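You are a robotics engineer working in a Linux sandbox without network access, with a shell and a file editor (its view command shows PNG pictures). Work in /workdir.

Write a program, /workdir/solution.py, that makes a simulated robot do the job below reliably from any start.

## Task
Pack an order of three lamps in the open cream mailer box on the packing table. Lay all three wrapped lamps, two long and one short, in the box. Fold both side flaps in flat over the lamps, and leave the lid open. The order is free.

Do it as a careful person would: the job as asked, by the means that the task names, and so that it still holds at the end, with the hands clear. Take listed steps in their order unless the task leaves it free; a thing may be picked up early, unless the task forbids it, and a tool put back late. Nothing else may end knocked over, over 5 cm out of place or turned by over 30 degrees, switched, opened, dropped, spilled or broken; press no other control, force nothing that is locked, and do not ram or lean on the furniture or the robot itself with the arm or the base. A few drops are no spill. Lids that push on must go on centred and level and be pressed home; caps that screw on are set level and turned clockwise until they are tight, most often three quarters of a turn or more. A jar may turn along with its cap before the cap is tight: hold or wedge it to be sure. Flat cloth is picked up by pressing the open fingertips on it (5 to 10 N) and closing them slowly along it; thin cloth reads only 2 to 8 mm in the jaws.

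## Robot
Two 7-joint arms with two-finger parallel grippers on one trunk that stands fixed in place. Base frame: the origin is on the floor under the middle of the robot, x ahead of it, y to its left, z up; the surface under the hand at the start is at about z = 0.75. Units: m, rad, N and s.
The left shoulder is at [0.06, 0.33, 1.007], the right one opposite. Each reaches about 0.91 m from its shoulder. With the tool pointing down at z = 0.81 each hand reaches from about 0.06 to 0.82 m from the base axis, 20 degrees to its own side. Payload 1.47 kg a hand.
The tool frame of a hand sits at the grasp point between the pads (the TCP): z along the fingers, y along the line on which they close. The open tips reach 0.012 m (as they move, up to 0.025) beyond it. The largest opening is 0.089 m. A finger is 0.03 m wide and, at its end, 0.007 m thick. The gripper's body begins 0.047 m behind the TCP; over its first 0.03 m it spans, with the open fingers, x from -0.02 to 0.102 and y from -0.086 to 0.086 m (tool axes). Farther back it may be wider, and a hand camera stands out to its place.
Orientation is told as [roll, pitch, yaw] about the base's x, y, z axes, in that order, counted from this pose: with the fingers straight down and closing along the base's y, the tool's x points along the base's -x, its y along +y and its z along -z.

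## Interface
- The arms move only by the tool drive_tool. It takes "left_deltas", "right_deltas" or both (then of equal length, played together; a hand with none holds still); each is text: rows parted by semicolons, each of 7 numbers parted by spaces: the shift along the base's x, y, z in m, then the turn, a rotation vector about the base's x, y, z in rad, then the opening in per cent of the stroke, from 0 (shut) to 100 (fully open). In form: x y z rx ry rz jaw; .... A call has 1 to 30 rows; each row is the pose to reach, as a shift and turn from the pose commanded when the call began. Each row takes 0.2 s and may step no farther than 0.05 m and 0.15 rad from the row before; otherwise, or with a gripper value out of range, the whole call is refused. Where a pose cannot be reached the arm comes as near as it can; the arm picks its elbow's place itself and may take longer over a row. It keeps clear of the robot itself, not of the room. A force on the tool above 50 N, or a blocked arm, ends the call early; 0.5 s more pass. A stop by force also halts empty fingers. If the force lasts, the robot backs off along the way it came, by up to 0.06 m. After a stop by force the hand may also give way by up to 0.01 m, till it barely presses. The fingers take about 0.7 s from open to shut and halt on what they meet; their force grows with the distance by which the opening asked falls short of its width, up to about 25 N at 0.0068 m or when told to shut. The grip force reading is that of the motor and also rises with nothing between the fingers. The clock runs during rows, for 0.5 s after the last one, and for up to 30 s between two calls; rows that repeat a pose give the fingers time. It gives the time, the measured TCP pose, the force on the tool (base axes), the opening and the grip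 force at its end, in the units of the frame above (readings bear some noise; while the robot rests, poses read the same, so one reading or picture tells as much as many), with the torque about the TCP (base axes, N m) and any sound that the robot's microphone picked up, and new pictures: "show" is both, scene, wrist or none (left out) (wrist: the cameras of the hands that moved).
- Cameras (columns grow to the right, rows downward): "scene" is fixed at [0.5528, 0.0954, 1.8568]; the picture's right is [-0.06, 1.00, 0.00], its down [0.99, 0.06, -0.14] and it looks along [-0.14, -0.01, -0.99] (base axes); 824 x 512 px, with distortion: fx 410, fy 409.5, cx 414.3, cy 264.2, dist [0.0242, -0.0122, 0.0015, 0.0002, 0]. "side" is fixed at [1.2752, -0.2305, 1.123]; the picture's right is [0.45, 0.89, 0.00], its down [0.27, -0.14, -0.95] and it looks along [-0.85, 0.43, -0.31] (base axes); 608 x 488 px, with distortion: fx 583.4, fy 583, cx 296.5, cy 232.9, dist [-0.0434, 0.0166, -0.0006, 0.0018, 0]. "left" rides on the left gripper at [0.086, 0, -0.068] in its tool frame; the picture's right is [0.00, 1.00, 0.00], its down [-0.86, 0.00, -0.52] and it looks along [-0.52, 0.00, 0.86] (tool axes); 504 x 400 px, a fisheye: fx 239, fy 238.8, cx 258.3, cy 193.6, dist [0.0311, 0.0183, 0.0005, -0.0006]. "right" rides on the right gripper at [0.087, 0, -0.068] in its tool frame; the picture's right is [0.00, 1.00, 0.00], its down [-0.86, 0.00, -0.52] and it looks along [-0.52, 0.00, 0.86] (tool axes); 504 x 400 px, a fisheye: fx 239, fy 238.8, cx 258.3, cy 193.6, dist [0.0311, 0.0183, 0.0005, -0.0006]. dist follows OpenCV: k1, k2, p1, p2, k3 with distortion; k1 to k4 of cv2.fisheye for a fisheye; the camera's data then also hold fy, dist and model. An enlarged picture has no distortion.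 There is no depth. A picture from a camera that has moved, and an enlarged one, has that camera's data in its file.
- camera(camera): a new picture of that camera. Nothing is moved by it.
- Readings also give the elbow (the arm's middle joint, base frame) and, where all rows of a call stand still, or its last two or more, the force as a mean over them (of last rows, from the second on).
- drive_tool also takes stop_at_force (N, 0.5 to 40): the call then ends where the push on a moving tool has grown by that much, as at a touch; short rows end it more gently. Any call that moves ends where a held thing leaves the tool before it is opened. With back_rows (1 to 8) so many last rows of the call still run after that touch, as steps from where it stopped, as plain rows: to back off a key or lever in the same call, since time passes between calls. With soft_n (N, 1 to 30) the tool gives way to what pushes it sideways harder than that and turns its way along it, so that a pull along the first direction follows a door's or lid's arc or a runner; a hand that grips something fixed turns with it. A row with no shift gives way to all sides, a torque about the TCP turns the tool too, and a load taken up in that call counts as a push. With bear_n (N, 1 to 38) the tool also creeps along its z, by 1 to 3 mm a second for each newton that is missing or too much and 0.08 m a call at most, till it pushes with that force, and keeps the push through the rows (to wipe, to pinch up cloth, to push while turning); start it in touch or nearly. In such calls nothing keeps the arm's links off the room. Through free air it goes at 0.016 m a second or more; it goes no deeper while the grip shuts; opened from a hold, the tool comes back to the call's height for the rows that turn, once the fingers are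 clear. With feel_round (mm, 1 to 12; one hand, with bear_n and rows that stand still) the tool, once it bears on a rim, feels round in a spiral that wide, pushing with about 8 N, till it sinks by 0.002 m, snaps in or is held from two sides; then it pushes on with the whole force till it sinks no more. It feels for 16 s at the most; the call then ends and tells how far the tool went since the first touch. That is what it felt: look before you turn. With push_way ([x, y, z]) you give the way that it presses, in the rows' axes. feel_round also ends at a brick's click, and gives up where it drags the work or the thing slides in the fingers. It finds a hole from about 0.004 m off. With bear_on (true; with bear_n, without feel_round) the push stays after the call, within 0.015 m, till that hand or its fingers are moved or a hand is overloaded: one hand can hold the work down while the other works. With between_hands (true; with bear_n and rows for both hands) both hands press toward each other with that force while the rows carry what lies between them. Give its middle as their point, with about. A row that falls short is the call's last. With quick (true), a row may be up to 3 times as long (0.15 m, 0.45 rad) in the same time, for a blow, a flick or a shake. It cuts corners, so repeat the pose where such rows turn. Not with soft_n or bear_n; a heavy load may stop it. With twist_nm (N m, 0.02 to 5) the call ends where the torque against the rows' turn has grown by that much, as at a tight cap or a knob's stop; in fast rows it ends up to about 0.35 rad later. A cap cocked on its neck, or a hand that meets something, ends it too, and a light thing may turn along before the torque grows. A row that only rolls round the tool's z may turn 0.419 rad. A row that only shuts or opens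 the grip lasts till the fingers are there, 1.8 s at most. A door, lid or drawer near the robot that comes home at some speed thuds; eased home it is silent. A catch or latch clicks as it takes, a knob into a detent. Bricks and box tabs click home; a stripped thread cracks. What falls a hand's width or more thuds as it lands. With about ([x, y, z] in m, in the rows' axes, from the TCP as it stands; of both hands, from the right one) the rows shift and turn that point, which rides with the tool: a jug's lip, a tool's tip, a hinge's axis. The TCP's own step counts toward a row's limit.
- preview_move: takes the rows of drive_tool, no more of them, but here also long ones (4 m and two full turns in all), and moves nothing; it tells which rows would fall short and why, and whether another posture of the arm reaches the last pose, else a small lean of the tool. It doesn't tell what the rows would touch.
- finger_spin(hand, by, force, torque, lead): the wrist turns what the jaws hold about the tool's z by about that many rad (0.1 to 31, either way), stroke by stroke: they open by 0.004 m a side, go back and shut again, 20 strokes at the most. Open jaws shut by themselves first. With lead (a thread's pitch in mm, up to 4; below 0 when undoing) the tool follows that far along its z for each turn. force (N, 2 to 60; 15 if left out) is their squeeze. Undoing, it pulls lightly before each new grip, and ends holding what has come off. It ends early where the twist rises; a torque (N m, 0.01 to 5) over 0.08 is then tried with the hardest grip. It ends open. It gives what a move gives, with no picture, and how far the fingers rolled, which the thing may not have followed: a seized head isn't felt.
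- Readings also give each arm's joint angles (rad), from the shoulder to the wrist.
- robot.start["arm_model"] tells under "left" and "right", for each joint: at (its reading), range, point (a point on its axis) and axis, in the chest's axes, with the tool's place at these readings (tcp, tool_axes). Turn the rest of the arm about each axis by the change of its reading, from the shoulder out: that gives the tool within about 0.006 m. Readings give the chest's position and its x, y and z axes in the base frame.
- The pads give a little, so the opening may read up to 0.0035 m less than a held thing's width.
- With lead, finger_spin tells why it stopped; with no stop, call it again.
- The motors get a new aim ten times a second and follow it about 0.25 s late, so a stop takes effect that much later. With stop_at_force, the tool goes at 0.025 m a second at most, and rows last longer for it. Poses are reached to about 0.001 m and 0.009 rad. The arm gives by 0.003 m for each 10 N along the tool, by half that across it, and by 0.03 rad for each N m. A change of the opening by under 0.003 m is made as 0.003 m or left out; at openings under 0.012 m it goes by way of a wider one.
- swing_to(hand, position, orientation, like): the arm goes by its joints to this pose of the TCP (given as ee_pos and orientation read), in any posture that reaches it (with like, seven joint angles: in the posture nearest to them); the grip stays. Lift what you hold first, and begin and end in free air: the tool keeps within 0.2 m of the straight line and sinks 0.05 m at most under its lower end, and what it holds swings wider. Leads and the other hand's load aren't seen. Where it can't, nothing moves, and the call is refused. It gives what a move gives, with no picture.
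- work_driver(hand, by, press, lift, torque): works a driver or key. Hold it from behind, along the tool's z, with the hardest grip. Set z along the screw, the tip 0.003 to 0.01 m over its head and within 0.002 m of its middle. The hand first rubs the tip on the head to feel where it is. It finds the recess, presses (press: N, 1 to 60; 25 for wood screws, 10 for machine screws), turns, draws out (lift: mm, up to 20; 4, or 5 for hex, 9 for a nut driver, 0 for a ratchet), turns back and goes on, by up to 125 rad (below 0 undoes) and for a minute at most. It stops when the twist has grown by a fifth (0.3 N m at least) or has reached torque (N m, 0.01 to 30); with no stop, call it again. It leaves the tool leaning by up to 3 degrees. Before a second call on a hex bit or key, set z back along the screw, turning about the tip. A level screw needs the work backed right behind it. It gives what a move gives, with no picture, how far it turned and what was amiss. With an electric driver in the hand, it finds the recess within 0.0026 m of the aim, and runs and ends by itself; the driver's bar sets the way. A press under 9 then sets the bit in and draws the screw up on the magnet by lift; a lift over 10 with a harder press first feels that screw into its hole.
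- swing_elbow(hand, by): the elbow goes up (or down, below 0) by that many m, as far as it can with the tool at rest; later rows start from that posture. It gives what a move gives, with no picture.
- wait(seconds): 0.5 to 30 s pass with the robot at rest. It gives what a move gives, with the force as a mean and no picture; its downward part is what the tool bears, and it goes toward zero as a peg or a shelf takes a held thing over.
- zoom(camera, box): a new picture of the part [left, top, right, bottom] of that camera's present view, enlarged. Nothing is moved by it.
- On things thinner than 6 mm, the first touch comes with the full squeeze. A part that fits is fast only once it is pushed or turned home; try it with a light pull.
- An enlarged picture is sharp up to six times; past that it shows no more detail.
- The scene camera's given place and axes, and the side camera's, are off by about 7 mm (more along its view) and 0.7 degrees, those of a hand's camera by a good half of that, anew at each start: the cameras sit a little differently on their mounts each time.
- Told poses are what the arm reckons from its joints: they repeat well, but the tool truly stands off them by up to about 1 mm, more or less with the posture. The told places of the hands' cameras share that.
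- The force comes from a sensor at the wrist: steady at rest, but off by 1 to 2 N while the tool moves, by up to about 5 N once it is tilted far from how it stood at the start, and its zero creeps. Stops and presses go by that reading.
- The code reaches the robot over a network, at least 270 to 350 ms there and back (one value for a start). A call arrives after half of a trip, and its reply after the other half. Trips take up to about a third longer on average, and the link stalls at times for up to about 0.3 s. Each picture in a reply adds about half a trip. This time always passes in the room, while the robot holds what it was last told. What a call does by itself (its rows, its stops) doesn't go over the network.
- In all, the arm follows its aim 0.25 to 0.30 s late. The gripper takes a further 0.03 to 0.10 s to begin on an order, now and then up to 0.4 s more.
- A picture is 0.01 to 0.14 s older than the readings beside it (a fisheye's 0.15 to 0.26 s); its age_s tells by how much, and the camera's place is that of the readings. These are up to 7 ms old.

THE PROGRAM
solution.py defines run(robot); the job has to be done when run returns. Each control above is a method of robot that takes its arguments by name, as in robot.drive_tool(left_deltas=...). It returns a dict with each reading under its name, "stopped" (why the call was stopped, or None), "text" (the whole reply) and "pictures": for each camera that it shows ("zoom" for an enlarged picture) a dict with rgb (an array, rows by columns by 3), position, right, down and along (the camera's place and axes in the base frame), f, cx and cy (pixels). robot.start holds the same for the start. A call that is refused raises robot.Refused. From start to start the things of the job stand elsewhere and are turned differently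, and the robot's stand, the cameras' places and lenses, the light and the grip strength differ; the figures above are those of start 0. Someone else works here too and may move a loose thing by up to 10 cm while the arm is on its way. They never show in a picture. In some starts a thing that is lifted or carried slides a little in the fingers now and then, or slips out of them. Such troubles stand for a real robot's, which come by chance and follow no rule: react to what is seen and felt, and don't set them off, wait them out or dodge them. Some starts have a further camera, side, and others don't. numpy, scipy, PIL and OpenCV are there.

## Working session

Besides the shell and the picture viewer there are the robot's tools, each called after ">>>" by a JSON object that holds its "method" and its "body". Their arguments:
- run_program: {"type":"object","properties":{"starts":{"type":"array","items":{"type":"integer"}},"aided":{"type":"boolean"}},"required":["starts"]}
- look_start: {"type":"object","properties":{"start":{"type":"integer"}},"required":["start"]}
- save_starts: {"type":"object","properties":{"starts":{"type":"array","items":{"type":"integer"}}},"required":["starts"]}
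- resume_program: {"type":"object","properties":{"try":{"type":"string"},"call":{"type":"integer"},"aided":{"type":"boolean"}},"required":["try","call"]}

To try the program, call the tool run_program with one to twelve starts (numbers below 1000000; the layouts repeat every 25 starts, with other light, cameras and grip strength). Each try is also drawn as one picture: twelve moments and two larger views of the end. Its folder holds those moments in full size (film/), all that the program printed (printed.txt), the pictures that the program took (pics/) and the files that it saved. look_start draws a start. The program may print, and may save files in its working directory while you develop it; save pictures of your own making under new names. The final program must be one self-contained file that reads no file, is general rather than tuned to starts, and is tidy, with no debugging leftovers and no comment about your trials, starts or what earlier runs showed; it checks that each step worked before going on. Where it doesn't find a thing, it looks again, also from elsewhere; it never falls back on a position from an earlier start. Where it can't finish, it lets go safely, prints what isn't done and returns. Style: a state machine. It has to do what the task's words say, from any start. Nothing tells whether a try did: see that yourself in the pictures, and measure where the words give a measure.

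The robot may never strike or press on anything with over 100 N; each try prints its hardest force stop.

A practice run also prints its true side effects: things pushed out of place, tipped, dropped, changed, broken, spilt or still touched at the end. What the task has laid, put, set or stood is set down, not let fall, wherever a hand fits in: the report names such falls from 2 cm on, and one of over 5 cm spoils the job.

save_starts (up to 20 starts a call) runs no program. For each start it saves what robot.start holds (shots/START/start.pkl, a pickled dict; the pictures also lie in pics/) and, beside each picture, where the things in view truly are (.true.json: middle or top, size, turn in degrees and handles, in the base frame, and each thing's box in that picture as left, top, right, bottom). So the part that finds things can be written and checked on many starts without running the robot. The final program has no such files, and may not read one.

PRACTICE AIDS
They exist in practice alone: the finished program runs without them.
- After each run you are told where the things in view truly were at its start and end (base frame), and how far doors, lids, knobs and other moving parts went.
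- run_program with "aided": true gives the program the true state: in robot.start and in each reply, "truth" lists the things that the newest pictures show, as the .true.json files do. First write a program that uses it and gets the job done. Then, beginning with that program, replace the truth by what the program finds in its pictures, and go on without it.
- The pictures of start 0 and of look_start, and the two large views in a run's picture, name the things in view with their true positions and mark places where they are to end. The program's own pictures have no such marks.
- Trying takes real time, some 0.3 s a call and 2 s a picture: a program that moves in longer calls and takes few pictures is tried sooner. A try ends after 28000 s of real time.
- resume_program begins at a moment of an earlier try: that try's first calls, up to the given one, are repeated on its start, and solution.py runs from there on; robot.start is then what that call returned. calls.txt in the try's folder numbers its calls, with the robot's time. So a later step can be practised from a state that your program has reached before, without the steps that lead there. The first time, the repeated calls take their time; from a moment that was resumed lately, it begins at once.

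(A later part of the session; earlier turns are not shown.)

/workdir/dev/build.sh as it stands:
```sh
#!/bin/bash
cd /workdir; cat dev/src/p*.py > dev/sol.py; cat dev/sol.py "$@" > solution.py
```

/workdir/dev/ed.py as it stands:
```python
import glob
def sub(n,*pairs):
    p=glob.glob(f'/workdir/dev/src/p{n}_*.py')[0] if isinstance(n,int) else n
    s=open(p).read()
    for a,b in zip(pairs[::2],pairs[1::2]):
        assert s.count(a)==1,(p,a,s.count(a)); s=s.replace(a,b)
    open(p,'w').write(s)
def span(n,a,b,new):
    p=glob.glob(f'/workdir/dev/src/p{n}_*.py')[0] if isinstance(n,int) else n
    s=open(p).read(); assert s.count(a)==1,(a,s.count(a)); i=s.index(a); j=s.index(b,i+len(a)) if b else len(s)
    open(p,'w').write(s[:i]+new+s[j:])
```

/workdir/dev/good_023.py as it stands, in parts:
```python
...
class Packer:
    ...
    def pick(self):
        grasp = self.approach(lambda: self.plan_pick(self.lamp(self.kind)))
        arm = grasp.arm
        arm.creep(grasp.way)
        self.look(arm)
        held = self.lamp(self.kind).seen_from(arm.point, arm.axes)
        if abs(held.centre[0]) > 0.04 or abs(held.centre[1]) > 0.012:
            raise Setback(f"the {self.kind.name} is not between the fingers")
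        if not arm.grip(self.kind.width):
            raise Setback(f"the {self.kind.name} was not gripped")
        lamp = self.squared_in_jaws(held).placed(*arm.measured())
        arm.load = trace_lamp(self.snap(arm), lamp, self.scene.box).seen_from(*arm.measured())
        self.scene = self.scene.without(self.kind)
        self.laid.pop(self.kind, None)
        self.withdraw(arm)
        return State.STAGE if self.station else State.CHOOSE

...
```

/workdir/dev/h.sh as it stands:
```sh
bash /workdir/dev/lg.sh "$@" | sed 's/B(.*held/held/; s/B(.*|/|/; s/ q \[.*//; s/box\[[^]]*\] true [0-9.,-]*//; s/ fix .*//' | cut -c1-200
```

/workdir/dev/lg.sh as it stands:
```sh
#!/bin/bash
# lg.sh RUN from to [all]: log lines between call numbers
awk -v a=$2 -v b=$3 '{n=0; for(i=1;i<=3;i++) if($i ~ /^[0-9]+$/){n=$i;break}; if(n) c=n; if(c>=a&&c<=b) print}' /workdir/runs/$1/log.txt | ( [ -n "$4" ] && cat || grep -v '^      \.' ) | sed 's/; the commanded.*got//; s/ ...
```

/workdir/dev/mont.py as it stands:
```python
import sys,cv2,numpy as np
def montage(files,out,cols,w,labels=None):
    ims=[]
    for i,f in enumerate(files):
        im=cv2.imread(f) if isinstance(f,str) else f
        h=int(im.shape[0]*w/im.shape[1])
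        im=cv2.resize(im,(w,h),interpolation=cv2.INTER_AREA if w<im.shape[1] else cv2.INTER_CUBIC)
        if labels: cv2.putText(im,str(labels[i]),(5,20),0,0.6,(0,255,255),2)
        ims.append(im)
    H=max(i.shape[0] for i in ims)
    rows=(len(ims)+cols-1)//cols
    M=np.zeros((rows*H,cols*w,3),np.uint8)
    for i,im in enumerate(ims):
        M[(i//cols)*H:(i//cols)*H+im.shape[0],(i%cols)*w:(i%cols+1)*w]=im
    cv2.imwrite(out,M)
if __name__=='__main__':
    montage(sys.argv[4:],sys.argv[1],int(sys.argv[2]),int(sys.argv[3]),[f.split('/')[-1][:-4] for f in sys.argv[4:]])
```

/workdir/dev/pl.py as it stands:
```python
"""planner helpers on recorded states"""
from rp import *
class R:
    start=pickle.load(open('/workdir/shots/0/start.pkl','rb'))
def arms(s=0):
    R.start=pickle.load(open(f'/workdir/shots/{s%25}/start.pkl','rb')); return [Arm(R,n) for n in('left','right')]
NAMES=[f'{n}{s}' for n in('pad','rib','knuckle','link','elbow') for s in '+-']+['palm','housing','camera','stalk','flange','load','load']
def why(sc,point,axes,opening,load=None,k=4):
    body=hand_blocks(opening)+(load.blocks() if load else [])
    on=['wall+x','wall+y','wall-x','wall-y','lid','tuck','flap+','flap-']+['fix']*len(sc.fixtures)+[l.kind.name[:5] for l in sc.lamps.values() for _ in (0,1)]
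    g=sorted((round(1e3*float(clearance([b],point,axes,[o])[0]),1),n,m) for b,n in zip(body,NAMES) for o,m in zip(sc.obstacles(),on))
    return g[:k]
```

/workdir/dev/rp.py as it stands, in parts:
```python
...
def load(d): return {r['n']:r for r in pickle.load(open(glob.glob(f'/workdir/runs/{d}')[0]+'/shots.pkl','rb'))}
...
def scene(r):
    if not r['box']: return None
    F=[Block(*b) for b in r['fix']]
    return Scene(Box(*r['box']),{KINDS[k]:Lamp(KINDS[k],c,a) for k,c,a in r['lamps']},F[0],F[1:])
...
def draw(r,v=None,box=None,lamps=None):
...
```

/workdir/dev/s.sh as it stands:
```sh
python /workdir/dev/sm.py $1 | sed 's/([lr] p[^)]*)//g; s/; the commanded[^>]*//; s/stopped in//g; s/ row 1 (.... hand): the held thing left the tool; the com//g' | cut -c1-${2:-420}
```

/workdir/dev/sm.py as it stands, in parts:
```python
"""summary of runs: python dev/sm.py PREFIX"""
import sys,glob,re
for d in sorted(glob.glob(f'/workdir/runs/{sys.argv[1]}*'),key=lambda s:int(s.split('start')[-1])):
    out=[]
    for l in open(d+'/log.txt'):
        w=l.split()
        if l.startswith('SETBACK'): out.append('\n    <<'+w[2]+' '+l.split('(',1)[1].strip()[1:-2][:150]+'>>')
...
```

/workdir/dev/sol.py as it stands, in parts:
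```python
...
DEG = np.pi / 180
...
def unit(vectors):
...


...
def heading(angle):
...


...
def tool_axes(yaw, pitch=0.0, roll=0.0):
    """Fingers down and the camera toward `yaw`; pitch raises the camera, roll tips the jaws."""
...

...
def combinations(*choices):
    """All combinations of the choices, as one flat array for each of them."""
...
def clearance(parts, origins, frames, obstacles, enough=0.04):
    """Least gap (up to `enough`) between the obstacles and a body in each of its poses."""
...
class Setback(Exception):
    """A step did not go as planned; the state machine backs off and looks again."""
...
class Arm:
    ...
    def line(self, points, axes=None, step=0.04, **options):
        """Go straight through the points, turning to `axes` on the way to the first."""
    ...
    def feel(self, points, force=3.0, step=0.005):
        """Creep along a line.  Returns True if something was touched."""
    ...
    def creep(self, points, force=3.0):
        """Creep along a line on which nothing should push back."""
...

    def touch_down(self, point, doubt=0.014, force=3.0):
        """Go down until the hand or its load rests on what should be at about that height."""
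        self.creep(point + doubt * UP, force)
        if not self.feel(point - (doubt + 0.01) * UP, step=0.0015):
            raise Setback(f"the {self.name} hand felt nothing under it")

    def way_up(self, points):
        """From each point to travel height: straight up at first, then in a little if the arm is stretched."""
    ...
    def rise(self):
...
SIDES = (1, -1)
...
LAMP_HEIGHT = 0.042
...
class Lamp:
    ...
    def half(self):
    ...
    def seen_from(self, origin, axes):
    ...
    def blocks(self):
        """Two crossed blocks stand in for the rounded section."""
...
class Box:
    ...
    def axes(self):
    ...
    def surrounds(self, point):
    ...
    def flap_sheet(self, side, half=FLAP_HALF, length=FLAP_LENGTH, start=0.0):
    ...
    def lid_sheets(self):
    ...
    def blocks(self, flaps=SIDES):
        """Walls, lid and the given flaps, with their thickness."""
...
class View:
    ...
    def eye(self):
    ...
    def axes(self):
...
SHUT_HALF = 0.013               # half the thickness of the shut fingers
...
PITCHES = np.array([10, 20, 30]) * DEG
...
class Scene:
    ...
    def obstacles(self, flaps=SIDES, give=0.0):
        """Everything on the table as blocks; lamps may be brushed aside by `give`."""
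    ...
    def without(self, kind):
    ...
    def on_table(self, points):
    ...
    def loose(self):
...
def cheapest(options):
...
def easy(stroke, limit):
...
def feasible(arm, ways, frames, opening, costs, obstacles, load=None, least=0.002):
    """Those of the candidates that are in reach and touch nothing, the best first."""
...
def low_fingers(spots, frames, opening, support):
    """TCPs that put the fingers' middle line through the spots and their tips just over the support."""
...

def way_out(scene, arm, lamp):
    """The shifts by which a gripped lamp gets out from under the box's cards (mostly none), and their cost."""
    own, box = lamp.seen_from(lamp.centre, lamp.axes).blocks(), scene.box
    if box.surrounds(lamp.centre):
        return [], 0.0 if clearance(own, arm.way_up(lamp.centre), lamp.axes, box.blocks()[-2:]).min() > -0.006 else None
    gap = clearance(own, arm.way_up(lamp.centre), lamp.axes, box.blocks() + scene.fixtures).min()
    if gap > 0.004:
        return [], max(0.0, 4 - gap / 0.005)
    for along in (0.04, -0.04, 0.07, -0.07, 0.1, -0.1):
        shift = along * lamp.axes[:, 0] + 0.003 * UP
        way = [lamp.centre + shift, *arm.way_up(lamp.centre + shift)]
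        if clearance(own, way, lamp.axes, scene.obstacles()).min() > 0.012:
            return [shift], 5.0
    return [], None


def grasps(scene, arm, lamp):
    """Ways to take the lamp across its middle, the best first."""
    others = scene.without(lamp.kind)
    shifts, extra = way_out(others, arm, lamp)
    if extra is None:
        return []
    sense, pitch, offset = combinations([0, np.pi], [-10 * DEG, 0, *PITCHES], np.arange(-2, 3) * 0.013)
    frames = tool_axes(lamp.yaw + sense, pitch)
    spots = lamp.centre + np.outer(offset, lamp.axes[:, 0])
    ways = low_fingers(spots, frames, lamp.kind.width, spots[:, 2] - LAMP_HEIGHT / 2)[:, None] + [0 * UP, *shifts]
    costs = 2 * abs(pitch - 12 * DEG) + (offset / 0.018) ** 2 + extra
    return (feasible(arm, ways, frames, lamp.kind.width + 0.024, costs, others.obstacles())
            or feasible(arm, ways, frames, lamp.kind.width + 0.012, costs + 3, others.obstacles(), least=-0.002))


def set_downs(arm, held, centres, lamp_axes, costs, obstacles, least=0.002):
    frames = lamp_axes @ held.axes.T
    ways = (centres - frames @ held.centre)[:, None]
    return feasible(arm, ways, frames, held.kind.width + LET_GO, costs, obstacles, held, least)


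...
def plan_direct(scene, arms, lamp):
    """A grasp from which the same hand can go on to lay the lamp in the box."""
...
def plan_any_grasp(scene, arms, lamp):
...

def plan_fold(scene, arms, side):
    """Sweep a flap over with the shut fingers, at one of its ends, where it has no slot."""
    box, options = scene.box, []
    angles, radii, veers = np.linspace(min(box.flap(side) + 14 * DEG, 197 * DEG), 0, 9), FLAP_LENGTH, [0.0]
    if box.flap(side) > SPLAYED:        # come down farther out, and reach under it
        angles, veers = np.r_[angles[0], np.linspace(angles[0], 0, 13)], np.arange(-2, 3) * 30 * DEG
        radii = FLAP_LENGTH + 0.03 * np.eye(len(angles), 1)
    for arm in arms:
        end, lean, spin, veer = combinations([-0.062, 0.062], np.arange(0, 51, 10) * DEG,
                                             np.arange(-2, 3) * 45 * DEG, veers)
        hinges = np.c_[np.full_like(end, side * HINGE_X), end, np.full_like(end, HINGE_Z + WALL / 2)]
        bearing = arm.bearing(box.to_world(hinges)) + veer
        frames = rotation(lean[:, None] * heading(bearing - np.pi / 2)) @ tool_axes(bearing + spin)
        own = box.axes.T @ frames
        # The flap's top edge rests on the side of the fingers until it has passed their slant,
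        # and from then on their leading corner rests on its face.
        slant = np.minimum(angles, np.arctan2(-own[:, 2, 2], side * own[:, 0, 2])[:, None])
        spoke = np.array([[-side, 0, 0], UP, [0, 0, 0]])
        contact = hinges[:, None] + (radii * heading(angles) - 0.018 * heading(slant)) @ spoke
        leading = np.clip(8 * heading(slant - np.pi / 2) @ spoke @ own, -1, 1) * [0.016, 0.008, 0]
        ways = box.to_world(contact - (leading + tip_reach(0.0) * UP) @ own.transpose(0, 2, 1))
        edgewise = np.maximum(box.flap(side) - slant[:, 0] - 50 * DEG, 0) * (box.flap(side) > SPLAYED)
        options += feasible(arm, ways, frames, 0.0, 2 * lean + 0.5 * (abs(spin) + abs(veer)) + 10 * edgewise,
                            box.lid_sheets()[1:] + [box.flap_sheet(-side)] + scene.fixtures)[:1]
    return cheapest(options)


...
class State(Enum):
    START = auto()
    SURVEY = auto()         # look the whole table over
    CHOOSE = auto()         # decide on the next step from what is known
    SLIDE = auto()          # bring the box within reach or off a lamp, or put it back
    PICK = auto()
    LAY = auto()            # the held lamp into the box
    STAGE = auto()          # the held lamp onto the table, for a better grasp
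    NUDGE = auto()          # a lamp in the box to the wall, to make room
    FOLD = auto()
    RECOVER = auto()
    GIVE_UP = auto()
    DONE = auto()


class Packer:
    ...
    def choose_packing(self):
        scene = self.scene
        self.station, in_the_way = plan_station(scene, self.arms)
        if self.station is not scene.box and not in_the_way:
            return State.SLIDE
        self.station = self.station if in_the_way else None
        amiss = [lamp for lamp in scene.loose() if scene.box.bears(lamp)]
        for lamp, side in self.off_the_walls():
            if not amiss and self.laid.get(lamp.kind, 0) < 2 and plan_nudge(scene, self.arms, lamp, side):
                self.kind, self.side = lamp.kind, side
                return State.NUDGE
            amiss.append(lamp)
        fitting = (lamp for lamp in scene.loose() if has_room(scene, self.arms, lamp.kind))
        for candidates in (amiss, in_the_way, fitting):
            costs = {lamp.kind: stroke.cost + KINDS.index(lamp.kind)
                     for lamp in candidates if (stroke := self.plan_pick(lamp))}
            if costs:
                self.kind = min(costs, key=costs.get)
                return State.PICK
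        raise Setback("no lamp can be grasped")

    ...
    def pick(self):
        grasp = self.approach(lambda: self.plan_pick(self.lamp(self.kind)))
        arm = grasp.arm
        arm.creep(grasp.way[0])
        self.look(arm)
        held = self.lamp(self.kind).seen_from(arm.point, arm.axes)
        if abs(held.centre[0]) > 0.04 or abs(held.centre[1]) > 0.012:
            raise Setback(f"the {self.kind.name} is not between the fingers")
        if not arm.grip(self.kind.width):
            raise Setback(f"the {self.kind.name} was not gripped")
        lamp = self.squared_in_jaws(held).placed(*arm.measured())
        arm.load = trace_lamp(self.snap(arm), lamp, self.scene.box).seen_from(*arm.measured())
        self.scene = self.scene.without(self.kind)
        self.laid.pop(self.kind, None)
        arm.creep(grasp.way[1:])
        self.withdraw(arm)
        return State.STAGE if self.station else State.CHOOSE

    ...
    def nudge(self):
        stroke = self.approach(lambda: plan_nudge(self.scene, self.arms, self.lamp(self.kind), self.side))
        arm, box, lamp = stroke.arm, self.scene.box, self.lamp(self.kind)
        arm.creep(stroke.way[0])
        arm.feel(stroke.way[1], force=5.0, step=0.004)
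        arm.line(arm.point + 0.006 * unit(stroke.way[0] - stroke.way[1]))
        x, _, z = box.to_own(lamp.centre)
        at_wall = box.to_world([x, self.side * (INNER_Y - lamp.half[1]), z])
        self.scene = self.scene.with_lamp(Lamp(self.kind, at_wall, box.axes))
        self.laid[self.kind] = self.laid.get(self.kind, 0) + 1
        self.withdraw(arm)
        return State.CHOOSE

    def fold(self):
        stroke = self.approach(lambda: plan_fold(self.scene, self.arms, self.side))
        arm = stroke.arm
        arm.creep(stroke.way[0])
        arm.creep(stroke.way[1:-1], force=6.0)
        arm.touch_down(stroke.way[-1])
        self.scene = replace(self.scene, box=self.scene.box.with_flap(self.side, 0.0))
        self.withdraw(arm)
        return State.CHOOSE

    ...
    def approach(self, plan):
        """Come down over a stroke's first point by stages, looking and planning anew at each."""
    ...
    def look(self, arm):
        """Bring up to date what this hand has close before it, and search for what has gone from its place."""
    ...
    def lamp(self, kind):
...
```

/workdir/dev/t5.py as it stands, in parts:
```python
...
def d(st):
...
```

>>> {"method": "run_program", "body": {"starts": [43,44,48,50,52,56], "aided": true}}

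```text
start 43: the program ran to its end; ended at 476 s after 203 calls; force stops 0; side effects: lamp was dropped, not set down; short wrapped lamp was let fall 11 cm into its place; picture: runs/024_start43/film.png
truly, at the start (base frame, m): long wrapped lamp middle [0.449, 0.081, 0.771], turned -13.0 degrees; mailer box top [0.697, -0.032, 0.753], turned 24.0 degrees; long wrapped lamp middle [0.312, -0.399, 0.771], turned 128.0 degrees; short wrapped lamp middle [0.425, 0.292, 0.771], turned 53.0 degrees; mailer box right flap middle [0.799, 0.016, 0.843], turned to 110.0 degrees (shut 0.0, open 180.0); mailer box left flap middle [0.593, -0.076, 0.843], turned to 110.0 degrees (shut 0.0, open 180.0); mailer box tuck flap middle [0.585, 0.217, 0.824], turned to 68.0 degrees (shut 90.0, open 0.0); mailer box lid middle [0.624, 0.132, 0.81], turned to 180.9 degrees (shut 0.0, open 180.0); blue bin middle [0.649, -0.332, 0.815], turned -96.0 degrees; large bubble wrap sheet middle [0.661, -0.334, 0.774], its own corners [[0.535, -0.223, 0.793], [0.506, -0.414, 0.786], [0.799, -0.444, 0.789], [0.809, -0.252, 0.789]], 89% lying open; small bubble wrap sheet middle [0.649, -0.333, 0.755], its own corners [[0.512, -0.235, 0.755], [0.497, -0.406, 0.755], [0.786, -0.432, 0.755], [0.801, -0.261, 0.755]], 100% lying open; small bubble wrap sheet middle [0.657, -0.332, 0.76], its own corners [[0.522, -0.231, 0.76], [0.504, -0.402, 0.76], [0.792, -0.433, 0.76], [0.81, -0.262, 0.76]], 100% lying open; mailer box middle [0.697, -0.032, 0.78], turned 24.0 degrees; small bubble wrap sheet middle [0.667, -0.334, 0.765], its own corners [[0.531, -0.235, 0.765], [0.515, -0.406, 0.765], [0.803, -0.434, 0.764], [0.82, -0.262, 0.765]], 100% lying open
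truly, at the end (base frame, m): long wrapped lamp middle [0.696, -0.027, 0.774], turned -67.0 degrees; mailer box top [0.697, -0.032, 0.753], turned 24.0 degrees; long wrapped lamp middle [0.725, -0.086, 0.774], turned 115.0 degrees; short wrapped lamp middle [0.648, 0.019, 0.774], turned 113.0 degrees; mailer box right flap middle [0.753, -0.004, 0.808], turned to -0.0 degrees (shut 0.0, open 180.0); mailer box left flap middle [0.638, -0.056, 0.808], turned to -0.0 degrees (shut 0.0, open 180.0); white weighing tray middle [0.545, 0.558, 0.762], turned -90.0 degrees; green pass sticker middle [0.55, 0.655, 0.751], turned -80.0 degrees; sticker sheet middle [0.55, 0.655, 0.75], turned -86.0 degrees
truly, parts that move: mailer box right flap turns from 0 (shut) to 180 (open) degrees: 110 at the start, -0 to 110.1 on the way, -0 at the end; mailer box left flap turns from 0 (shut) to 180 (open) degrees: 110 at the start, -0 to 174.6 on the way, -0 at the end; mailer box tuck flap turns from 90 (shut) to 0 (open) degrees: 68 at the start, 67.9 to 68 on the way, 67.9 at the end; mailer box lid turns from 0 (shut) to 180 (open) degrees: 180.9 at the start, 180.9 to 182.2 on the way, 182.2 at the end; parcel scale tare button slides from 0 (shut) to 2 (open) mm: -0 at the start, -0 to -0 on the way, -0 at the end
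lay: the left hand is empty
The short lamp has slipped out of the left hand.
All three lamps lie in the box, both side flaps are folded in, and the lid is open.

start 44: the program ran to its end; ended at 792 s after 314 calls; force stops 0; side effects: lamp was dropped, not set down; long wrapped lamp was let fall 22 cm into its place; picture: runs/024_start44/film.png
truly, at the start (base frame, m): long wrapped lamp middle [0.394, -0.057, 0.771], turned 97.0 degrees; mailer box top [0.796, 0.095, 0.753], turned 128.0 degrees; long wrapped lamp middle [0.358, -0.147, 0.771], turned 103.0 degrees; short wrapped lamp middle [0.425, 0.037, 0.771], turned 113.0 degrees; mailer box right flap middle [0.725, 0.182, 0.843], turned to 110.0 degrees (shut 0.0, open 180.0); mailer box left flap middle [0.863, 0.004, 0.843], turned to 110.0 degrees (shut 0.0, open 180.0); mailer box tuck flap middle [0.58, -0.074, 0.824], turned to 68.0 degrees (shut 90.0, open 0.0); mailer box lid middle [0.654, -0.016, 0.81], turned to 180.9 degrees (shut 0.0, open 180.0)
truly, at the end (base frame, m): long wrapped lamp middle [0.475, 0.034, 0.769], turned -60.0 degrees; mailer box top [0.797, 0.095, 0.753], turned 128.0 degrees; long wrapped lamp middle [0.844, 0.125, 0.774], turned 37.0 degrees; short wrapped lamp middle [0.417, 0.055, 0.771], turned 113.0 degrees; mailer box right flap middle [0.725, 0.182, 0.843], turned to 110.1 degrees (shut 0.0, open 180.0); mailer box left flap middle [0.865, 0.005, 0.843], turned to 110.0 degrees (shut 0.0, open 180.0); white weighing tray middle [0.545, 0.508, 0.762], turned -90.0 degrees; sticker sheet middle [0.55, 0.605, 0.75], turned -86.0 degrees
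truly, parts that move: mailer box right flap turns from 0 (shut) to 180 (open) degrees: 110 at the start, 110 to 110.1 on the way, 110.1 at the end; mailer box left flap turns from 0 (shut) to 180 (open) degrees: 110 at the start, 110 to 110 on the way, 110 at the end; mailer box tuck flap turns from 90 (shut) to 0 (open) degrees: 68 at the start, 55.7 to 68 on the way, 55.7 at the end; mailer box lid turns from 0 (shut) to 180 (open) degrees: 180.9 at the start, 180.9 to 193.2 on the way, 193.2 at the end; parcel scale tare button slides from 0 (shut) to 2 (open) mm: -0 at the start, -0 to -0 on the way, -0 at the end
lay: the left hand is empty
The thin long lamp has slipped out of the left hand.
choose: no lamp can be grasped
choose: no lamp can be grasped
choose: no lamp can be grasped
choose: no lamp can be grasped
choose: no lamp can be grasped
choose: no lamp can be grasped
choose: no lamp can be grasped
choose: no lamp can be grasped
choose: no lamp can be grasped
choose: no lamp can be grasped
choose: no lamp can be grasped
choose: no lamp can be grasped
choose: no lamp can be grasped
Not done: the thin long lamp is not in the box; the short lamp is not in the box; the side flaps are not both folded in.

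start 48: the program ran to its end; ended at 562 s after 249 calls; force stops 0; side effects: none; picture: runs/024_start48/film.png
truly, at the start (base frame, m): long wrapped lamp middle [0.279, 0.15, 0.771], turned 176.0 degrees; mailer box top [0.752, 0.12, 0.753], turned -101.0 degrees; long wrapped lamp middle [0.39, -0.302, 0.771], turned 59.0 degrees; short wrapped lamp middle [0.525, 0.391, 0.771], turned 69.0 degrees; mailer box right flap middle [0.733, 0.009, 0.843], turned to 110.0 degrees (shut 0.0, open 180.0); mailer box left flap middle [0.776, 0.23, 0.843], turned to 110.0 degrees (shut 0.0, open 180.0); white weighing tray middle [0.595, 0.608, 0.762], turned -90.0 degrees; blue bin middle [0.699, -0.282, 0.815], turned -96.0 degrees; large bubble wrap sheet middle [0.711, -0.284, 0.774], its own corners [[0.585, -0.173, 0.793], [0.556, -0.364, 0.786], [0.849, -0.394, 0.789], [0.859, -0.202, 0.789]], 89% lying open; small bubble wrap sheet middle [0.699, -0.283, 0.755], its own corners [[0.562, -0.185, 0.755], [0.547, -0.356, 0.755], [0.836, -0.382, 0.755], [0.851, -0.211, 0.755]], 100% lying open; small bubble wrap sheet middle [0.707, -0.282, 0.76], its own corners [[0.572, -0.181, 0.76], [0.554, -0.352, 0.76], [0.842, -0.383, 0.76], [0.86, -0.212, 0.76]], 100% lying open; small bubble wrap sheet middle [0.717, -0.284, 0.765], its own corners [[0.581, -0.185, 0.765], [0.565, -0.356, 0.765], [0.853, -0.384, 0.764], [0.87, -0.212, 0.765]], 100% lying open; green pass sticker middle [0.55, 0.701, 0.751], turned -90.0 degrees; green pass sticker middle [0.6, 0.705, 0.751], turned -80.0 degrees; sticker sheet middle [0.6, 0.705, 0.75], turned -86.0 degrees; mailer box middle [0.752, 0.12, 0.78], turned -101.0 degrees
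truly, at the end (base frame, m): long wrapped lamp middle [0.688, 0.131, 0.774], turned 171.0 degrees; mailer box top [0.752, 0.12, 0.753], turned -101.0 degrees; long wrapped lamp middle [0.806, 0.102, 0.774], turned -17.0 degrees; short wrapped lamp middle [0.749, 0.133, 0.774], turned -12.0 degrees; mailer box right flap middle [0.742, 0.058, 0.808], turned to -0.0 degrees (shut 0.0, open 180.0); mailer box left flap middle [0.766, 0.181, 0.808], turned to -0.0 degrees (shut 0.0, open 180.0); white weighing tray middle [0.595, 0.608, 0.762], turned -90.0 degrees; green pass sticker middle [0.55, 0.701, 0.751], turned -90.0 degrees
truly, parts that move: mailer box right flap turns from 0 (shut) to 180 (open) degrees: 110 at the start, -0 to 110.3 on the way, -0 at the end; mailer box left flap turns from 0 (shut) to 180 (open) degrees: 110 at the start, -0 to 153.1 on the way, -0 at the end; mailer box lid turns from 0 (shut) to 180 (open) degrees: 180.9 at the start, 180.9 to 182.8 on the way, 182.8 at the end; mailer box tuck flap turns from 90 (shut) to 0 (open) degrees: 68 at the start, 67.9 to 68 on the way, 67.9 at the end; parcel scale tare button slides from 0 (shut) to 2 (open) mm: -0 at the start, -0 to -0 on the way, -0 at the end
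lay: the left hand is empty
The thin long lamp has slipped out of the left hand.
All three lamps lie in the box, both side flaps are folded in, and the lid is open.

start 50: the program ran to its end; ended at 775 s after 327 calls; force stops 0; side effects: none; picture: runs/024_start50/film.png
truly, at the start (base frame, m): long wrapped lamp middle [0.404, -0.033, 0.771], turned 39.0 degrees; mailer box top [0.751, 0.201, 0.753], turned -163.0 degrees; long wrapped lamp middle [0.242, -0.014, 0.771], turned -140.0 degrees; short wrapped lamp middle [0.404, 0.234, 0.771], turned -168.0 degrees; mailer box right flap middle [0.644, 0.165, 0.843], turned to 110.0 degrees (shut 0.0, open 180.0); mailer box left flap middle [0.859, 0.232, 0.843], turned to 110.0 degrees (shut 0.0, open 180.0); blue bin middle [0.649, -0.332, 0.815], turned -96.0 degrees; large bubble wrap sheet middle [0.661, -0.334, 0.774], its own corners [[0.535, -0.223, 0.793], [0.506, -0.414, 0.786], [0.799, -0.444, 0.789], [0.809, -0.252, 0.789]], 89% lying open; small bubble wrap sheet middle [0.649, -0.333, 0.755], its own corners [[0.512, -0.235, 0.755], [0.497, -0.406, 0.755], [0.786, -0.432, 0.755], [0.801, -0.261, 0.755]], 100% lying open; small bubble wrap sheet middle [0.657, -0.332, 0.76], its own corners [[0.522, -0.231, 0.76], [0.504, -0.402, 0.76], [0.792, -0.433, 0.76], [0.81, -0.262, 0.76]], 100% lying open; small bubble wrap sheet middle [0.667, -0.334, 0.765], its own corners [[0.531, -0.235, 0.765], [0.515, -0.406, 0.765], [0.803, -0.434, 0.764], [0.82, -0.262, 0.765]], 100% lying open; mailer box tuck flap middle [0.832, -0.06, 0.824], turned to 68.0 degrees (shut 90.0, open 0.0); mailer box lid middle [0.804, 0.029, 0.81], turned to 180.9 degrees (shut 0.0, open 180.0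)
truly, at the end (base frame, m): long wrapped lamp middle [0.735, 0.267, 0.774], turned -76.0 degrees; mailer box top [0.754, 0.201, 0.753], turned -164.0 degrees; long wrapped lamp middle [0.778, 0.143, 0.774], turned -71.0 degrees; short wrapped lamp middle [0.753, 0.205, 0.774], turned -75.0 degrees; mailer box right flap middle [0.695, 0.181, 0.808], turned to -0.0 degrees (shut 0.0, open 180.0); mailer box left flap middle [0.815, 0.216, 0.808], turned to -0.0 degrees (shut 0.0, open 180.0); white weighing tray middle [0.545, 0.558, 0.762], turned -90.0 degrees; green pass sticker middle [0.5, 0.651, 0.751], turned -90.0 degrees; green pass sticker middle [0.55, 0.655, 0.751], turned -80.0 degrees; sticker sheet middle [0.55, 0.655, 0.75], turned -86.0 degrees
truly, parts that move: mailer box right flap turns from 0 (shut) to 180 (open) degrees: 110 at the start, -0 to 195 on the way, -0 at the end; mailer box left flap turns from 0 (shut) to 180 (open) degrees: 110 at the start, -0 to 110.2 on the way, -0 at the end; mailer box tuck flap turns from 90 (shut) to 0 (open) degrees: 68 at the start, 67.9 to 68 on the way, 67.9 at the end; mailer box lid turns from 0 (shut) to 180 (open) degrees: 180.9 at the start, 180.9 to 183.4 on the way, 183.4 at the end; parcel scale tare button slides from 0 (shut) to 2 (open) mm: -0 at the start, -0 to -0 on the way, -0 at the end
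lay: the left hand is empty
The thin long lamp has slipped out of the left hand.
fold: the left hand met something on its way
fold: the left hand met something on its way
fold: the left hand met something on its way
fold: the right hand met something on its way
All three lamps lie in the box, both side flaps are folded in, and the lid is open.

start 52: the program ran to its end; ended at 718 s after 319 calls; force stops 0; side effects: none; picture: runs/024_start52/film.png
truly, at the start (base frame, m): long wrapped lamp middle [0.325, 0.059, 0.771], turned 108.0 degrees; mailer box top [0.654, 0.213, 0.753], turned -150.0 degrees; long wrapped lamp middle [0.397, -0.202, 0.771], turned 151.0 degrees; short wrapped lamp middle [0.357, 0.183, 0.771], turned -131.0 degrees; mailer box right flap middle [0.558, 0.154, 0.843], turned to 110.0 degrees (shut 0.0, open 180.0); mailer box left flap middle [0.753, 0.268, 0.843], turned to 110.0 degrees (shut 0.0, open 180.0); white weighing tray middle [0.595, 0.558, 0.762], turned -90.0 degrees; green pass sticker middle [0.55, 0.651, 0.751], turned -90.0 degrees; green pass sticker middle [0.6, 0.655, 0.751], turned -80.0 degrees; sticker sheet middle [0.6, 0.655, 0.75], turned -86.0 degrees; mailer box middle [0.654, 0.213, 0.78], turned -150.0 degrees; green pass sticker middle [0.65, 0.658, 0.751], turned -70.0 degrees
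truly, at the end (base frame, m): long wrapped lamp middle [0.617, 0.265, 0.774], turned -53.0 degrees; mailer box top [0.654, 0.213, 0.753], turned -150.0 degrees; long wrapped lamp middle [0.678, 0.157, 0.774], turned 113.0 degrees; short wrapped lamp middle [0.663, 0.224, 0.774], turned 119.0 degrees; mailer box right flap middle [0.601, 0.179, 0.808], turned to -0.0 degrees (shut 0.0, open 180.0); mailer box left flap middle [0.71, 0.243, 0.808], turned to -0.0 degrees (shut 0.0, open 180.0); green pass sticker middle [0.55, 0.651, 0.751], turned -90.0 degrees; white weighing tray middle [0.595, 0.558, 0.762], turned -90.0 degrees
truly, parts that move: mailer box right flap turns from 0 (shut) to 180 (open) degrees: 110 at the start, -0 to 189.5 on the way, -0 at the end; mailer box left flap turns from 0 (shut) to 180 (open) degrees: 110 at the start, -0 to 110.2 on the way, -0 at the end; mailer box lid turns from 0 (shut) to 180 (open) degrees: 180.9 at the start, 180.9 to 182.4 on the way, 182.4 at the end; mailer box tuck flap turns from 90 (shut) to 0 (open) degrees: 68 at the start, 67.9 to 68 on the way, 67.9 at the end
lay: the left hand is empty
The thick long lamp has slipped out of the left hand.
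fold: the left hand met something on its way
fold: the left hand met something on its way
fold: the left hand met something on its way
fold: the left hand met something on its way
All three lamps lie in the box, both side flaps are folded in, and the lid is open.

start 56: the program ran to its end; ended at 516 s after 219 calls; force stops 0; side effects: none; picture: runs/024_start56/film.png
truly, at the start (base frame, m): long wrapped lamp middle [0.419, 0.13, 0.771], turned -176.0 degrees; mailer box top [0.643, 0.035, 0.753], turned -101.0 degrees; long wrapped lamp middle [0.305, -0.221, 0.771], turned -110.0 degrees; short wrapped lamp middle [0.24, 0.102, 0.771], turned -103.0 degrees; mailer box right flap middle [0.623, -0.076, 0.843], turned to 110.0 degrees (shut 0.0, open 180.0); mailer box left flap middle [0.668, 0.145, 0.843], turned to 110.0 degrees (shut 0.0, open 180.0); blue bin middle [0.649, -0.382, 0.815], turned -96.0 degrees; large bubble wrap sheet middle [0.661, -0.384, 0.774], its own corners [[0.535, -0.273, 0.793], [0.506, -0.464, 0.786], [0.799, -0.494, 0.789], [0.809, -0.302, 0.789]], 89% lying open; small bubble wrap sheet middle [0.649, -0.383, 0.755], its own corners [[0.512, -0.285, 0.755], [0.497, -0.456, 0.755], [0.786, -0.482, 0.755], [0.801, -0.311, 0.755]], 100% lying open; small bubble wrap sheet middle [0.657, -0.382, 0.76], its own corners [[0.522, -0.281, 0.76], [0.504, -0.452, 0.76], [0.792, -0.483, 0.76], [0.81, -0.312, 0.76]], 100% lying open; small bubble wrap sheet middle [0.667, -0.384, 0.765], its own corners [[0.531, -0.285, 0.765], [0.515, -0.456, 0.765], [0.803, -0.484, 0.764], [0.82, -0.312, 0.765]], 100% lying open; mailer box middle [0.643, 0.035, 0.78], turned -101.0 degrees
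truly, at the end (base frame, m): long wrapped lamp middle [0.576, 0.048, 0.774], turned 168.0 degrees; mailer box top [0.644, 0.039, 0.753], turned -102.0 degrees; long wrapped lamp middle [0.704, 0.03, 0.774], turned 171.0 degrees; short wrapped lamp middle [0.633, 0.04, 0.774], turned 166.0 degrees; mailer box right flap middle [0.633, -0.023, 0.808], turned to -0.0 degrees (shut 0.0, open 180.0); mailer box left flap middle [0.66, 0.1, 0.808], turned to -0.0 degrees (shut 0.0, open 180.0); green pass sticker middle [0.5, 0.601, 0.751], turned -90.0 degrees; white weighing tray middle [0.545, 0.508, 0.762], turned -90.0 degrees; green pass sticker middle [0.55, 0.605, 0.751], turned -80.0 degrees; sticker sheet middle [0.55, 0.605, 0.75], turned -86.0 degrees; green pass sticker middle [0.6, 0.608, 0.751], turned -70.0 degrees
truly, parts that move: mailer box right flap turns from 0 (shut) to 180 (open) degrees: 110 at the start, -0 to 174.4 on the way, -0 at the end; mailer box left flap turns from 0 (shut) to 180 (open) degrees: 110 at the start, -0 to 110.2 on the way, -0 at the end; parcel scale tare button slides from 0 (shut) to 2 (open) mm: -0 at the start, -0 to -0 on the way, -0 at the end; mailer box lid turns from 0 (shut) to 180 (open) degrees: 180.9 at the start, 180.9 to 182.9 on the way, 182.9 at the end; mailer box tuck flap turns from 90 (shut) to 0 (open) degrees: 68 at the start, 67.9 to 68 on the way, 67.9 at the end
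lay: the left hand is empty
The thick long lamp has slipped out of the left hand.
All three lamps lie in the box, both side flaps are folded in, and the lid is open.
```

```bash
cd /workdir; bash dev/s.sh 024 520 | head -60 | grep -v 'no lamp can'; bash dev/lg.sh 024_start43 0 400 | grep -A2 'surveyed' | cut -c1-200 | sed -n 4,14p; cd dev; python - <<'E'
from rp import *
a=load('024_start44'); N=[n for n in a if 120<n<140][:8]; print(N)
montage([draw(a[n]) for n in N[:6]],'m.png',3,440)
E
```

```text
024_start43 surv2 pick:thic20 lay38 FAULT flap 48 -1 175 nudg71 pick:shor82 lay98 FAULT drop 100 [-38.6 61.3 150.1] 
    <<103 the left hand is empty>> surv108 nudg126 pick:thin136 lay150 fold160 fold172 surv184 done203
024_start44 surv2 pick:thic20 lay37 nudg47 pick:thin57 lay71 FAULT drop 72 [ 99. 268.7 250. ] !73 None thud [0.0, -0.3, -0.2] 
    <<76 the left hand is empty>> surv79 
024_start48 surv2 FAULT flap 20 -1 156 slid42 pick:thic55 lay72 nudg82 pick:thin90 !100  row 1 (left hand): the held thing left the tool; the co lay107 FAULT drop 108 [ 45.4 -281.2 249.8] !109 None thud [0.2, -0.1, 0.1] 
    <<112 the left hand is empty>> surv116 pick:thin134 !144  row 1 (left hand): the held thing left the tool; the co lay148 nudg158 pick:shor168 lay183 fold193 slid205 fold218 surv230 done249
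024_start50 surv2 pick:thic20 lay35 FAULT flap 45 1 147 nudg67 pick:thin77 !87  lay91 FAULT drop 92 [171. 12.5 250. ] 
    <<96 the left hand is empty>> surv99 pick:thin117 lay132 nudg142 pick:shor152 lay167 fold177 
    <<183 the left hand met something on its way>> surv184 fold202 
    <<208 the left hand met something on its way>> surv209 fold227 
    <<233 the left hand met something on its way>> surv234 fold252 
    <<260 the right hand met something on its way>> surv261 fold281 fold295 surv308 done327
024_start52 surv2 pick:thic20 lay35 FAULT drop 37 [ 17. -14.9 149.9] 
    <<40 the left hand is empty>> surv47 FAULT flap 65 1 189 pick:thic87 lay102 nudg110 pick:thin120 lay134 nudg144 pick:shor152 lay167 fold177 
    <<183 the left hand met something on its way>> surv184 fold202 
    <<208 the left hand met something on its way>> surv209 fold227 
    <<233 the left hand met something on its way>> surv234 fold252 
    <<258 the left hand met something on its way>> surv259 fold277 fold289 surv300 done319
024_start56 surv2 pick:thic20 lay35 FAULT drop 36 [ 150.5 -173.5 250. ] 
    <<40 the left hand is empty>> surv47 FAULT flap 65 1 175 pick:thic87 lay102 nudg112 pick:thin120 lay134 nudg144 pick:shor152 lay167 fold177 fold189 surv200 done219
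--
 surveyed B(0.696,-0.030,23.7) f[113.5 174.3 181.1] thick[ 5 1 24 2] | box[-1.4 1.9 -0.5] true 110.0,174.4 thin [ 1 -1 0 0] thick[ 2 1 0 -1] short[ 0 -1 0 1] fix [array([ 65.1, -31.1]), array([54.5, 5
NUDGE 71 t164 thick long lamp -1 slid [-0.7 -0.7 -0.3]
 look 74 r z0.250 m0.97 B(0.697,-0.031,23.8) f[113.3 173.3 181.9] thick[ 4 2 24 2] | box[ 0.1 0.8 -0.4] true 110.0,174.4 thin [ 1 -3 0 0] thick[1 1 0 0] short[ 0 -1 0 1]
--
 surveyed B(0.695,-0.030,23.8) f[113.4 174.9 182.7] thick[ 7 -63 24 1] short[-25 56 24 8] | box[-1.5 1.7 -0.4] true 110.0,174.6 thin [ 1 -1 0 0] thick[2 0 0 0] short[-1 1 0 0] fix [array([ 65., -31.])
NUDGE 126 t286 short lamp 1 slid [-1.3 -0.8 -0.2]
 look 128 l z0.250 m0.97 B(0.696,-0.031,24.0) f[113.5 174.6 182.5] thick[ 5 -62 24 1] short[-25 57 24 8] | box[-0.5 1.1 -0.2] true 110.0,174.6 thin [ 1 -3 0 0] thick[0 0 0 0] short[-1 0 0 1]
--
 surveyed B(0.696,-0.030,24.0) f[ 0.9 0.1 183.5] thick[ 6 -62 24 1] thin [ 9 4 24 0] short[-22 66 24 0] | box[-0.4 1.9 -0.1] true -0.0,-0.0 thin [8 1 0 1] thick[3 1 0 0] short[2 1 0 1] fix [array([ 65
DONE 203 t476 thin long lamp 1 slid [-0.1 -0.7 0. ]
[122, 124, 126, 128, 131, 133, 135, 137]
```

View /workdir/dev/m.png

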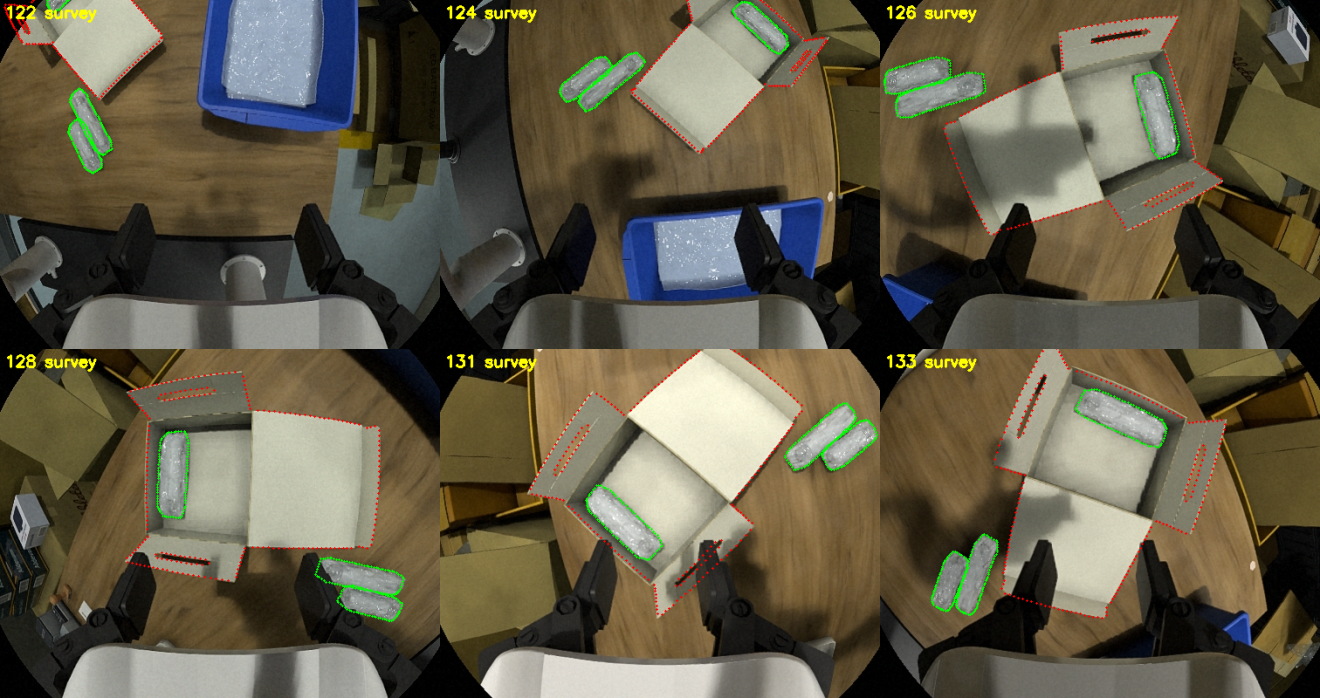

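```bash
cd /workdir; bash dev/h.sh 024_start52 181 184 all | cut -c1-170; bash dev/h.sh 024_start50 256 261 all | cut -c1-170; cd dev; python - <<'E'
from ed import *
span(5,"def way_out(","def set_downs(",'''def grasps(scene, arm, lamp):
    """Ways to take the lamp across its middle, the best first."""
    others, box = scene.without(lamp.kind), scene.box
    boxed = box.surrounds(lamp.centre)
    overhead = [box.flap_sheet(side) for side in SIDES] if boxed else box.blocks() + scene.fixtures
    lifted = clearance(lamp.seen_from(lamp.centre, lamp.axes).blocks(), arm.way_up(lamp.centre), lamp.axes, overhead)
    if lifted.min() < (-0.006 if boxed else 0.004):
        return []
    sense, pitch, offset = combinations([0, np.pi], [-10 * DEG, 0, *PITCHES], np.arange(-2, 3) * 0.013)
    frames = tool_axes(lamp.yaw + sense, pitch)
    spots = lamp.centre + np.outer(offset, lamp.axes[:, 0])
    ways = low_fingers(spots, frames, lamp.kind.width, spots[:, 2] - LAMP_HEIGHT / 2)[:, None]
    costs = 2 * abs(pitch - 12 * DEG) + (offset / 0.018) ** 2 + max(0.0, 4 - lifted.min() / 0.005)
    return (feasible(arm, ways, frames, lamp.kind.width + 0.024, costs, others.obstacles())
            or feasible(arm, ways, frames, lamp.kind.width + 0.012, costs + 3, others.obstacles(), least=-0.002))


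''')
sub(5,"def plan_fold(",'''def plan_shove(scene, arms, lamp):
    """Push a hemmed-in lamp with the shut fingers, lengthwise or sideways, to where it can be grasped."""
    others = scene.without(lamp.kind)
    spin, pitch = combinations(np.arange(4) * 90 * DEG, [0, *PITCHES])
    frames = tool_axes(lamp.yaw + spin, pitch)
    for distance, quarter in itertools.product((0.03, 0.06, 0.10, 0.14, 0.18), range(4)):
        push = heading(lamp.yaw + quarter * 90 * DEG)
        freed = replace(lamp, centre=lamp.centre + distance * push)
        gaps = clearance(lamp.blocks(), np.outer(np.linspace(0.02, distance, 4), push), np.eye(3), others.obstacles())
        if gaps.min() > -0.008 and scene.on_table(freed.centre) and easy(plan_any_grasp(others, arms, freed), 3.0):
            spots = lamp.centre + np.outer(np.array([-0.014, distance]) - lamp.half[quarter % 2] - SHUT_HALF, push)
            ways = low_fingers(spots, frames[:, None], 0.0, lamp.centre[2] - LAMP_HEIGHT / 2)
            stroke = cheapest(stroke for arm in arms
                              for stroke in feasible(arm, ways, frames, 0.0, 2 * pitch, others.obstacles(give=0.005)))
            if stroke:
                return stroke
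    return None


def plan_fold(''',"box.lid_sheets()[1:] + [box.flap_sheet(-side)] + scene.fixtures","[box.lid_sheets()[1], box.flap_sheet(-side), scene.table, *scene.fixtures]")
sub(6,'''        arm.creep(grasp.way[0])
        self.look(arm)''','''        arm.creep(grasp.way)
        self.look(arm)''',"        arm.creep(grasp.way[1:])\n","",
'''    FOLD = auto()''','''    SHOVE = auto()          # a hemmed-in lamp to where the fingers fit round it
    FOLD = auto()''',
'''        raise Setback("no lamp can be grasped")''','''        for lamp in amiss or scene.loose():
            if plan_shove(scene, self.arms, lamp):
                self.kind = lamp.kind
                return State.SHOVE
        raise Setback("no lamp can be grasped")''',
'''        arm, box, lamp = stroke.arm, self.scene.box, self.lamp(self.kind)
        arm.creep(stroke.way[0])
        arm.feel(stroke.way[1], force=5.0, step=0.004)
        arm.line(arm.point + 0.006 * unit(stroke.way[0] - stroke.way[1]))
''','''        arm, box, lamp = stroke.arm, self.scene.box, self.lamp(self.kind)
        arm.push(*stroke.way)
''',
'''    def fold(self):''','''    def shove(self):
        stroke = self.approach(lambda: plan_shove(self.scene, self.arms, self.lamp(self.kind)))
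        stroke.arm.push(*stroke.way)
        stroke.arm.rise()
        return State.SURVEY

    def fold(self):''')
sub(2,"    def touch_down(",'''    def push(self, start, end):
        """Come down at `start`, push what lies there toward `end` until it resists, and ease off."""
        self.creep(start)
        self.feel(end, force=5.0, step=0.004)
        self.line(self.point + 0.006 * unit(start - end))

    def touch_down(''')
E
bash build.sh; cat > t16.py <<'E'
from pl import *
from t5 import d
for run,lay,n in(('021_start48',48,136),('021_start43',43,87),('024_start44',44,133),('024_start43',43,128)):
    S=load(run); A=arms(lay); sc=scene(S[n])
    for l in sc.lamps.values():
        t=time.time(); g=plan_any_grasp(sc,A,l); st=None if g else plan_shove(sc,A,l)
        print(run,l.kind.name[:5],d(g),d(plan_direct(sc,A,l)),'shove',d(st),st and (st.way-l.centre)@l.axes*1e3,round(time.time()-t,1))
E
python t16.py
```

```text
 look 181 l z0.111 m0.97 |  thin [-3 1 0 0] thick[-5 2 0 -1] short[ 3 -1 0 0]
 . 182 d t381.2 l [0.5, 0.0492, 0.8609] F [-0.8, -0.2, 0.5] w 0.0 22.2
 stroke left p50 r-0 c1.7 o0.000 [643.4 130.7 837.3]
 . 183 d t385.9 l [0.5001, 0.05, 0.7774] F [-1.2, -0.1, 1.3] w 0.0 22.7
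 ! 183 stopped in row 19 (left hand): F [-1.2, -0.1, 1.3]
SETBACK fold 183 Setback('the left hand met something on its way')
 . 184 d t389.1 l [0.5, 0.0496, 0.9999] F [-0.9, 0.1, 0.0] w 0.0 21.8
SURVEY 184 t389 short lamp 1 slid [ 1.2 -0.4 0.3]
 look 256 r z0.250 m0.95 |  thin [3 3 0 0] thick[ 1 -1 0 -1] short[2 2 0 1]
 . 257 d t593.8 r [0.5247, 0.1942, 0.861] F [-1.0, -1.0, -0.2] w 0.0 22.6
 look 258 r z0.111 m0.96 |  thin [2 1 0 0] thick[ 1 -2 0 -1] short[2 1 0 1]
 . 259 d t595.6 r [0.5248, 0.1933, 0.8612] F [-1.2, -1.0, -0.1] w 0.0 22.6
 stroke right p50 r-0 c3.1 o0.000 [680.9 243.4 837.3]
 . 260 d t600.5 r [0.524, 0.1938, 0.7774] F [-1.3, -0.6, 0.6] w 0.0 22.4
 ! 260 stopped in row 19 (right hand): F [-1.3, -0.6, 0.6]
SETBACK fold 260 Setback('the right hand met something on its way')
 . 261 d t604.0 r [0.4849, 0.1484, 0.9998] F [-1.2, -1.0, -0.3] w 0.0 22.8
SURVEY 261 t604 short lamp 1 slid [-1.5 -0.7 0.3]
021_start48 thick NONE NONE shove NONE None 0.1
021_start48 thin  l p10 r0 c0.4 NONE shove NONE None 1.3
021_start48 short l p10 r0 c0.4 NONE shove NONE None 0.4
021_start43 thick NONE NONE shove NONE None 0.2
021_start43 thin  l p10 r0 c1.9 r p10 r0 c2.2 shove NONE None 0.1
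021_start43 short l p10 r0 c0.4 l p20 r0 c0.9 shove NONE None 0.0
024_start44 thick NONE NONE shove NONE None 0.1
024_start44 thin  NONE NONE shove l p0 r0 c0.3 [[112.5  -0.    9.3]
 [-41.5  -0.    9.3]] 0.3
024_start44 short NONE NONE shove l p0 r0 c0.4 [[94.   0.   9.3]
 [20.   0.   9.3]] 0.2
024_start43 thick r p10 r0 c2.0 r p10 r0 c2.9 shove NONE None 0.1
024_start43 thin  l p10 r0 c2.0 l p20 r0 c6.6 shove NONE None 0.4
024_start43 short NONE NONE shove NONE None 0.1
```

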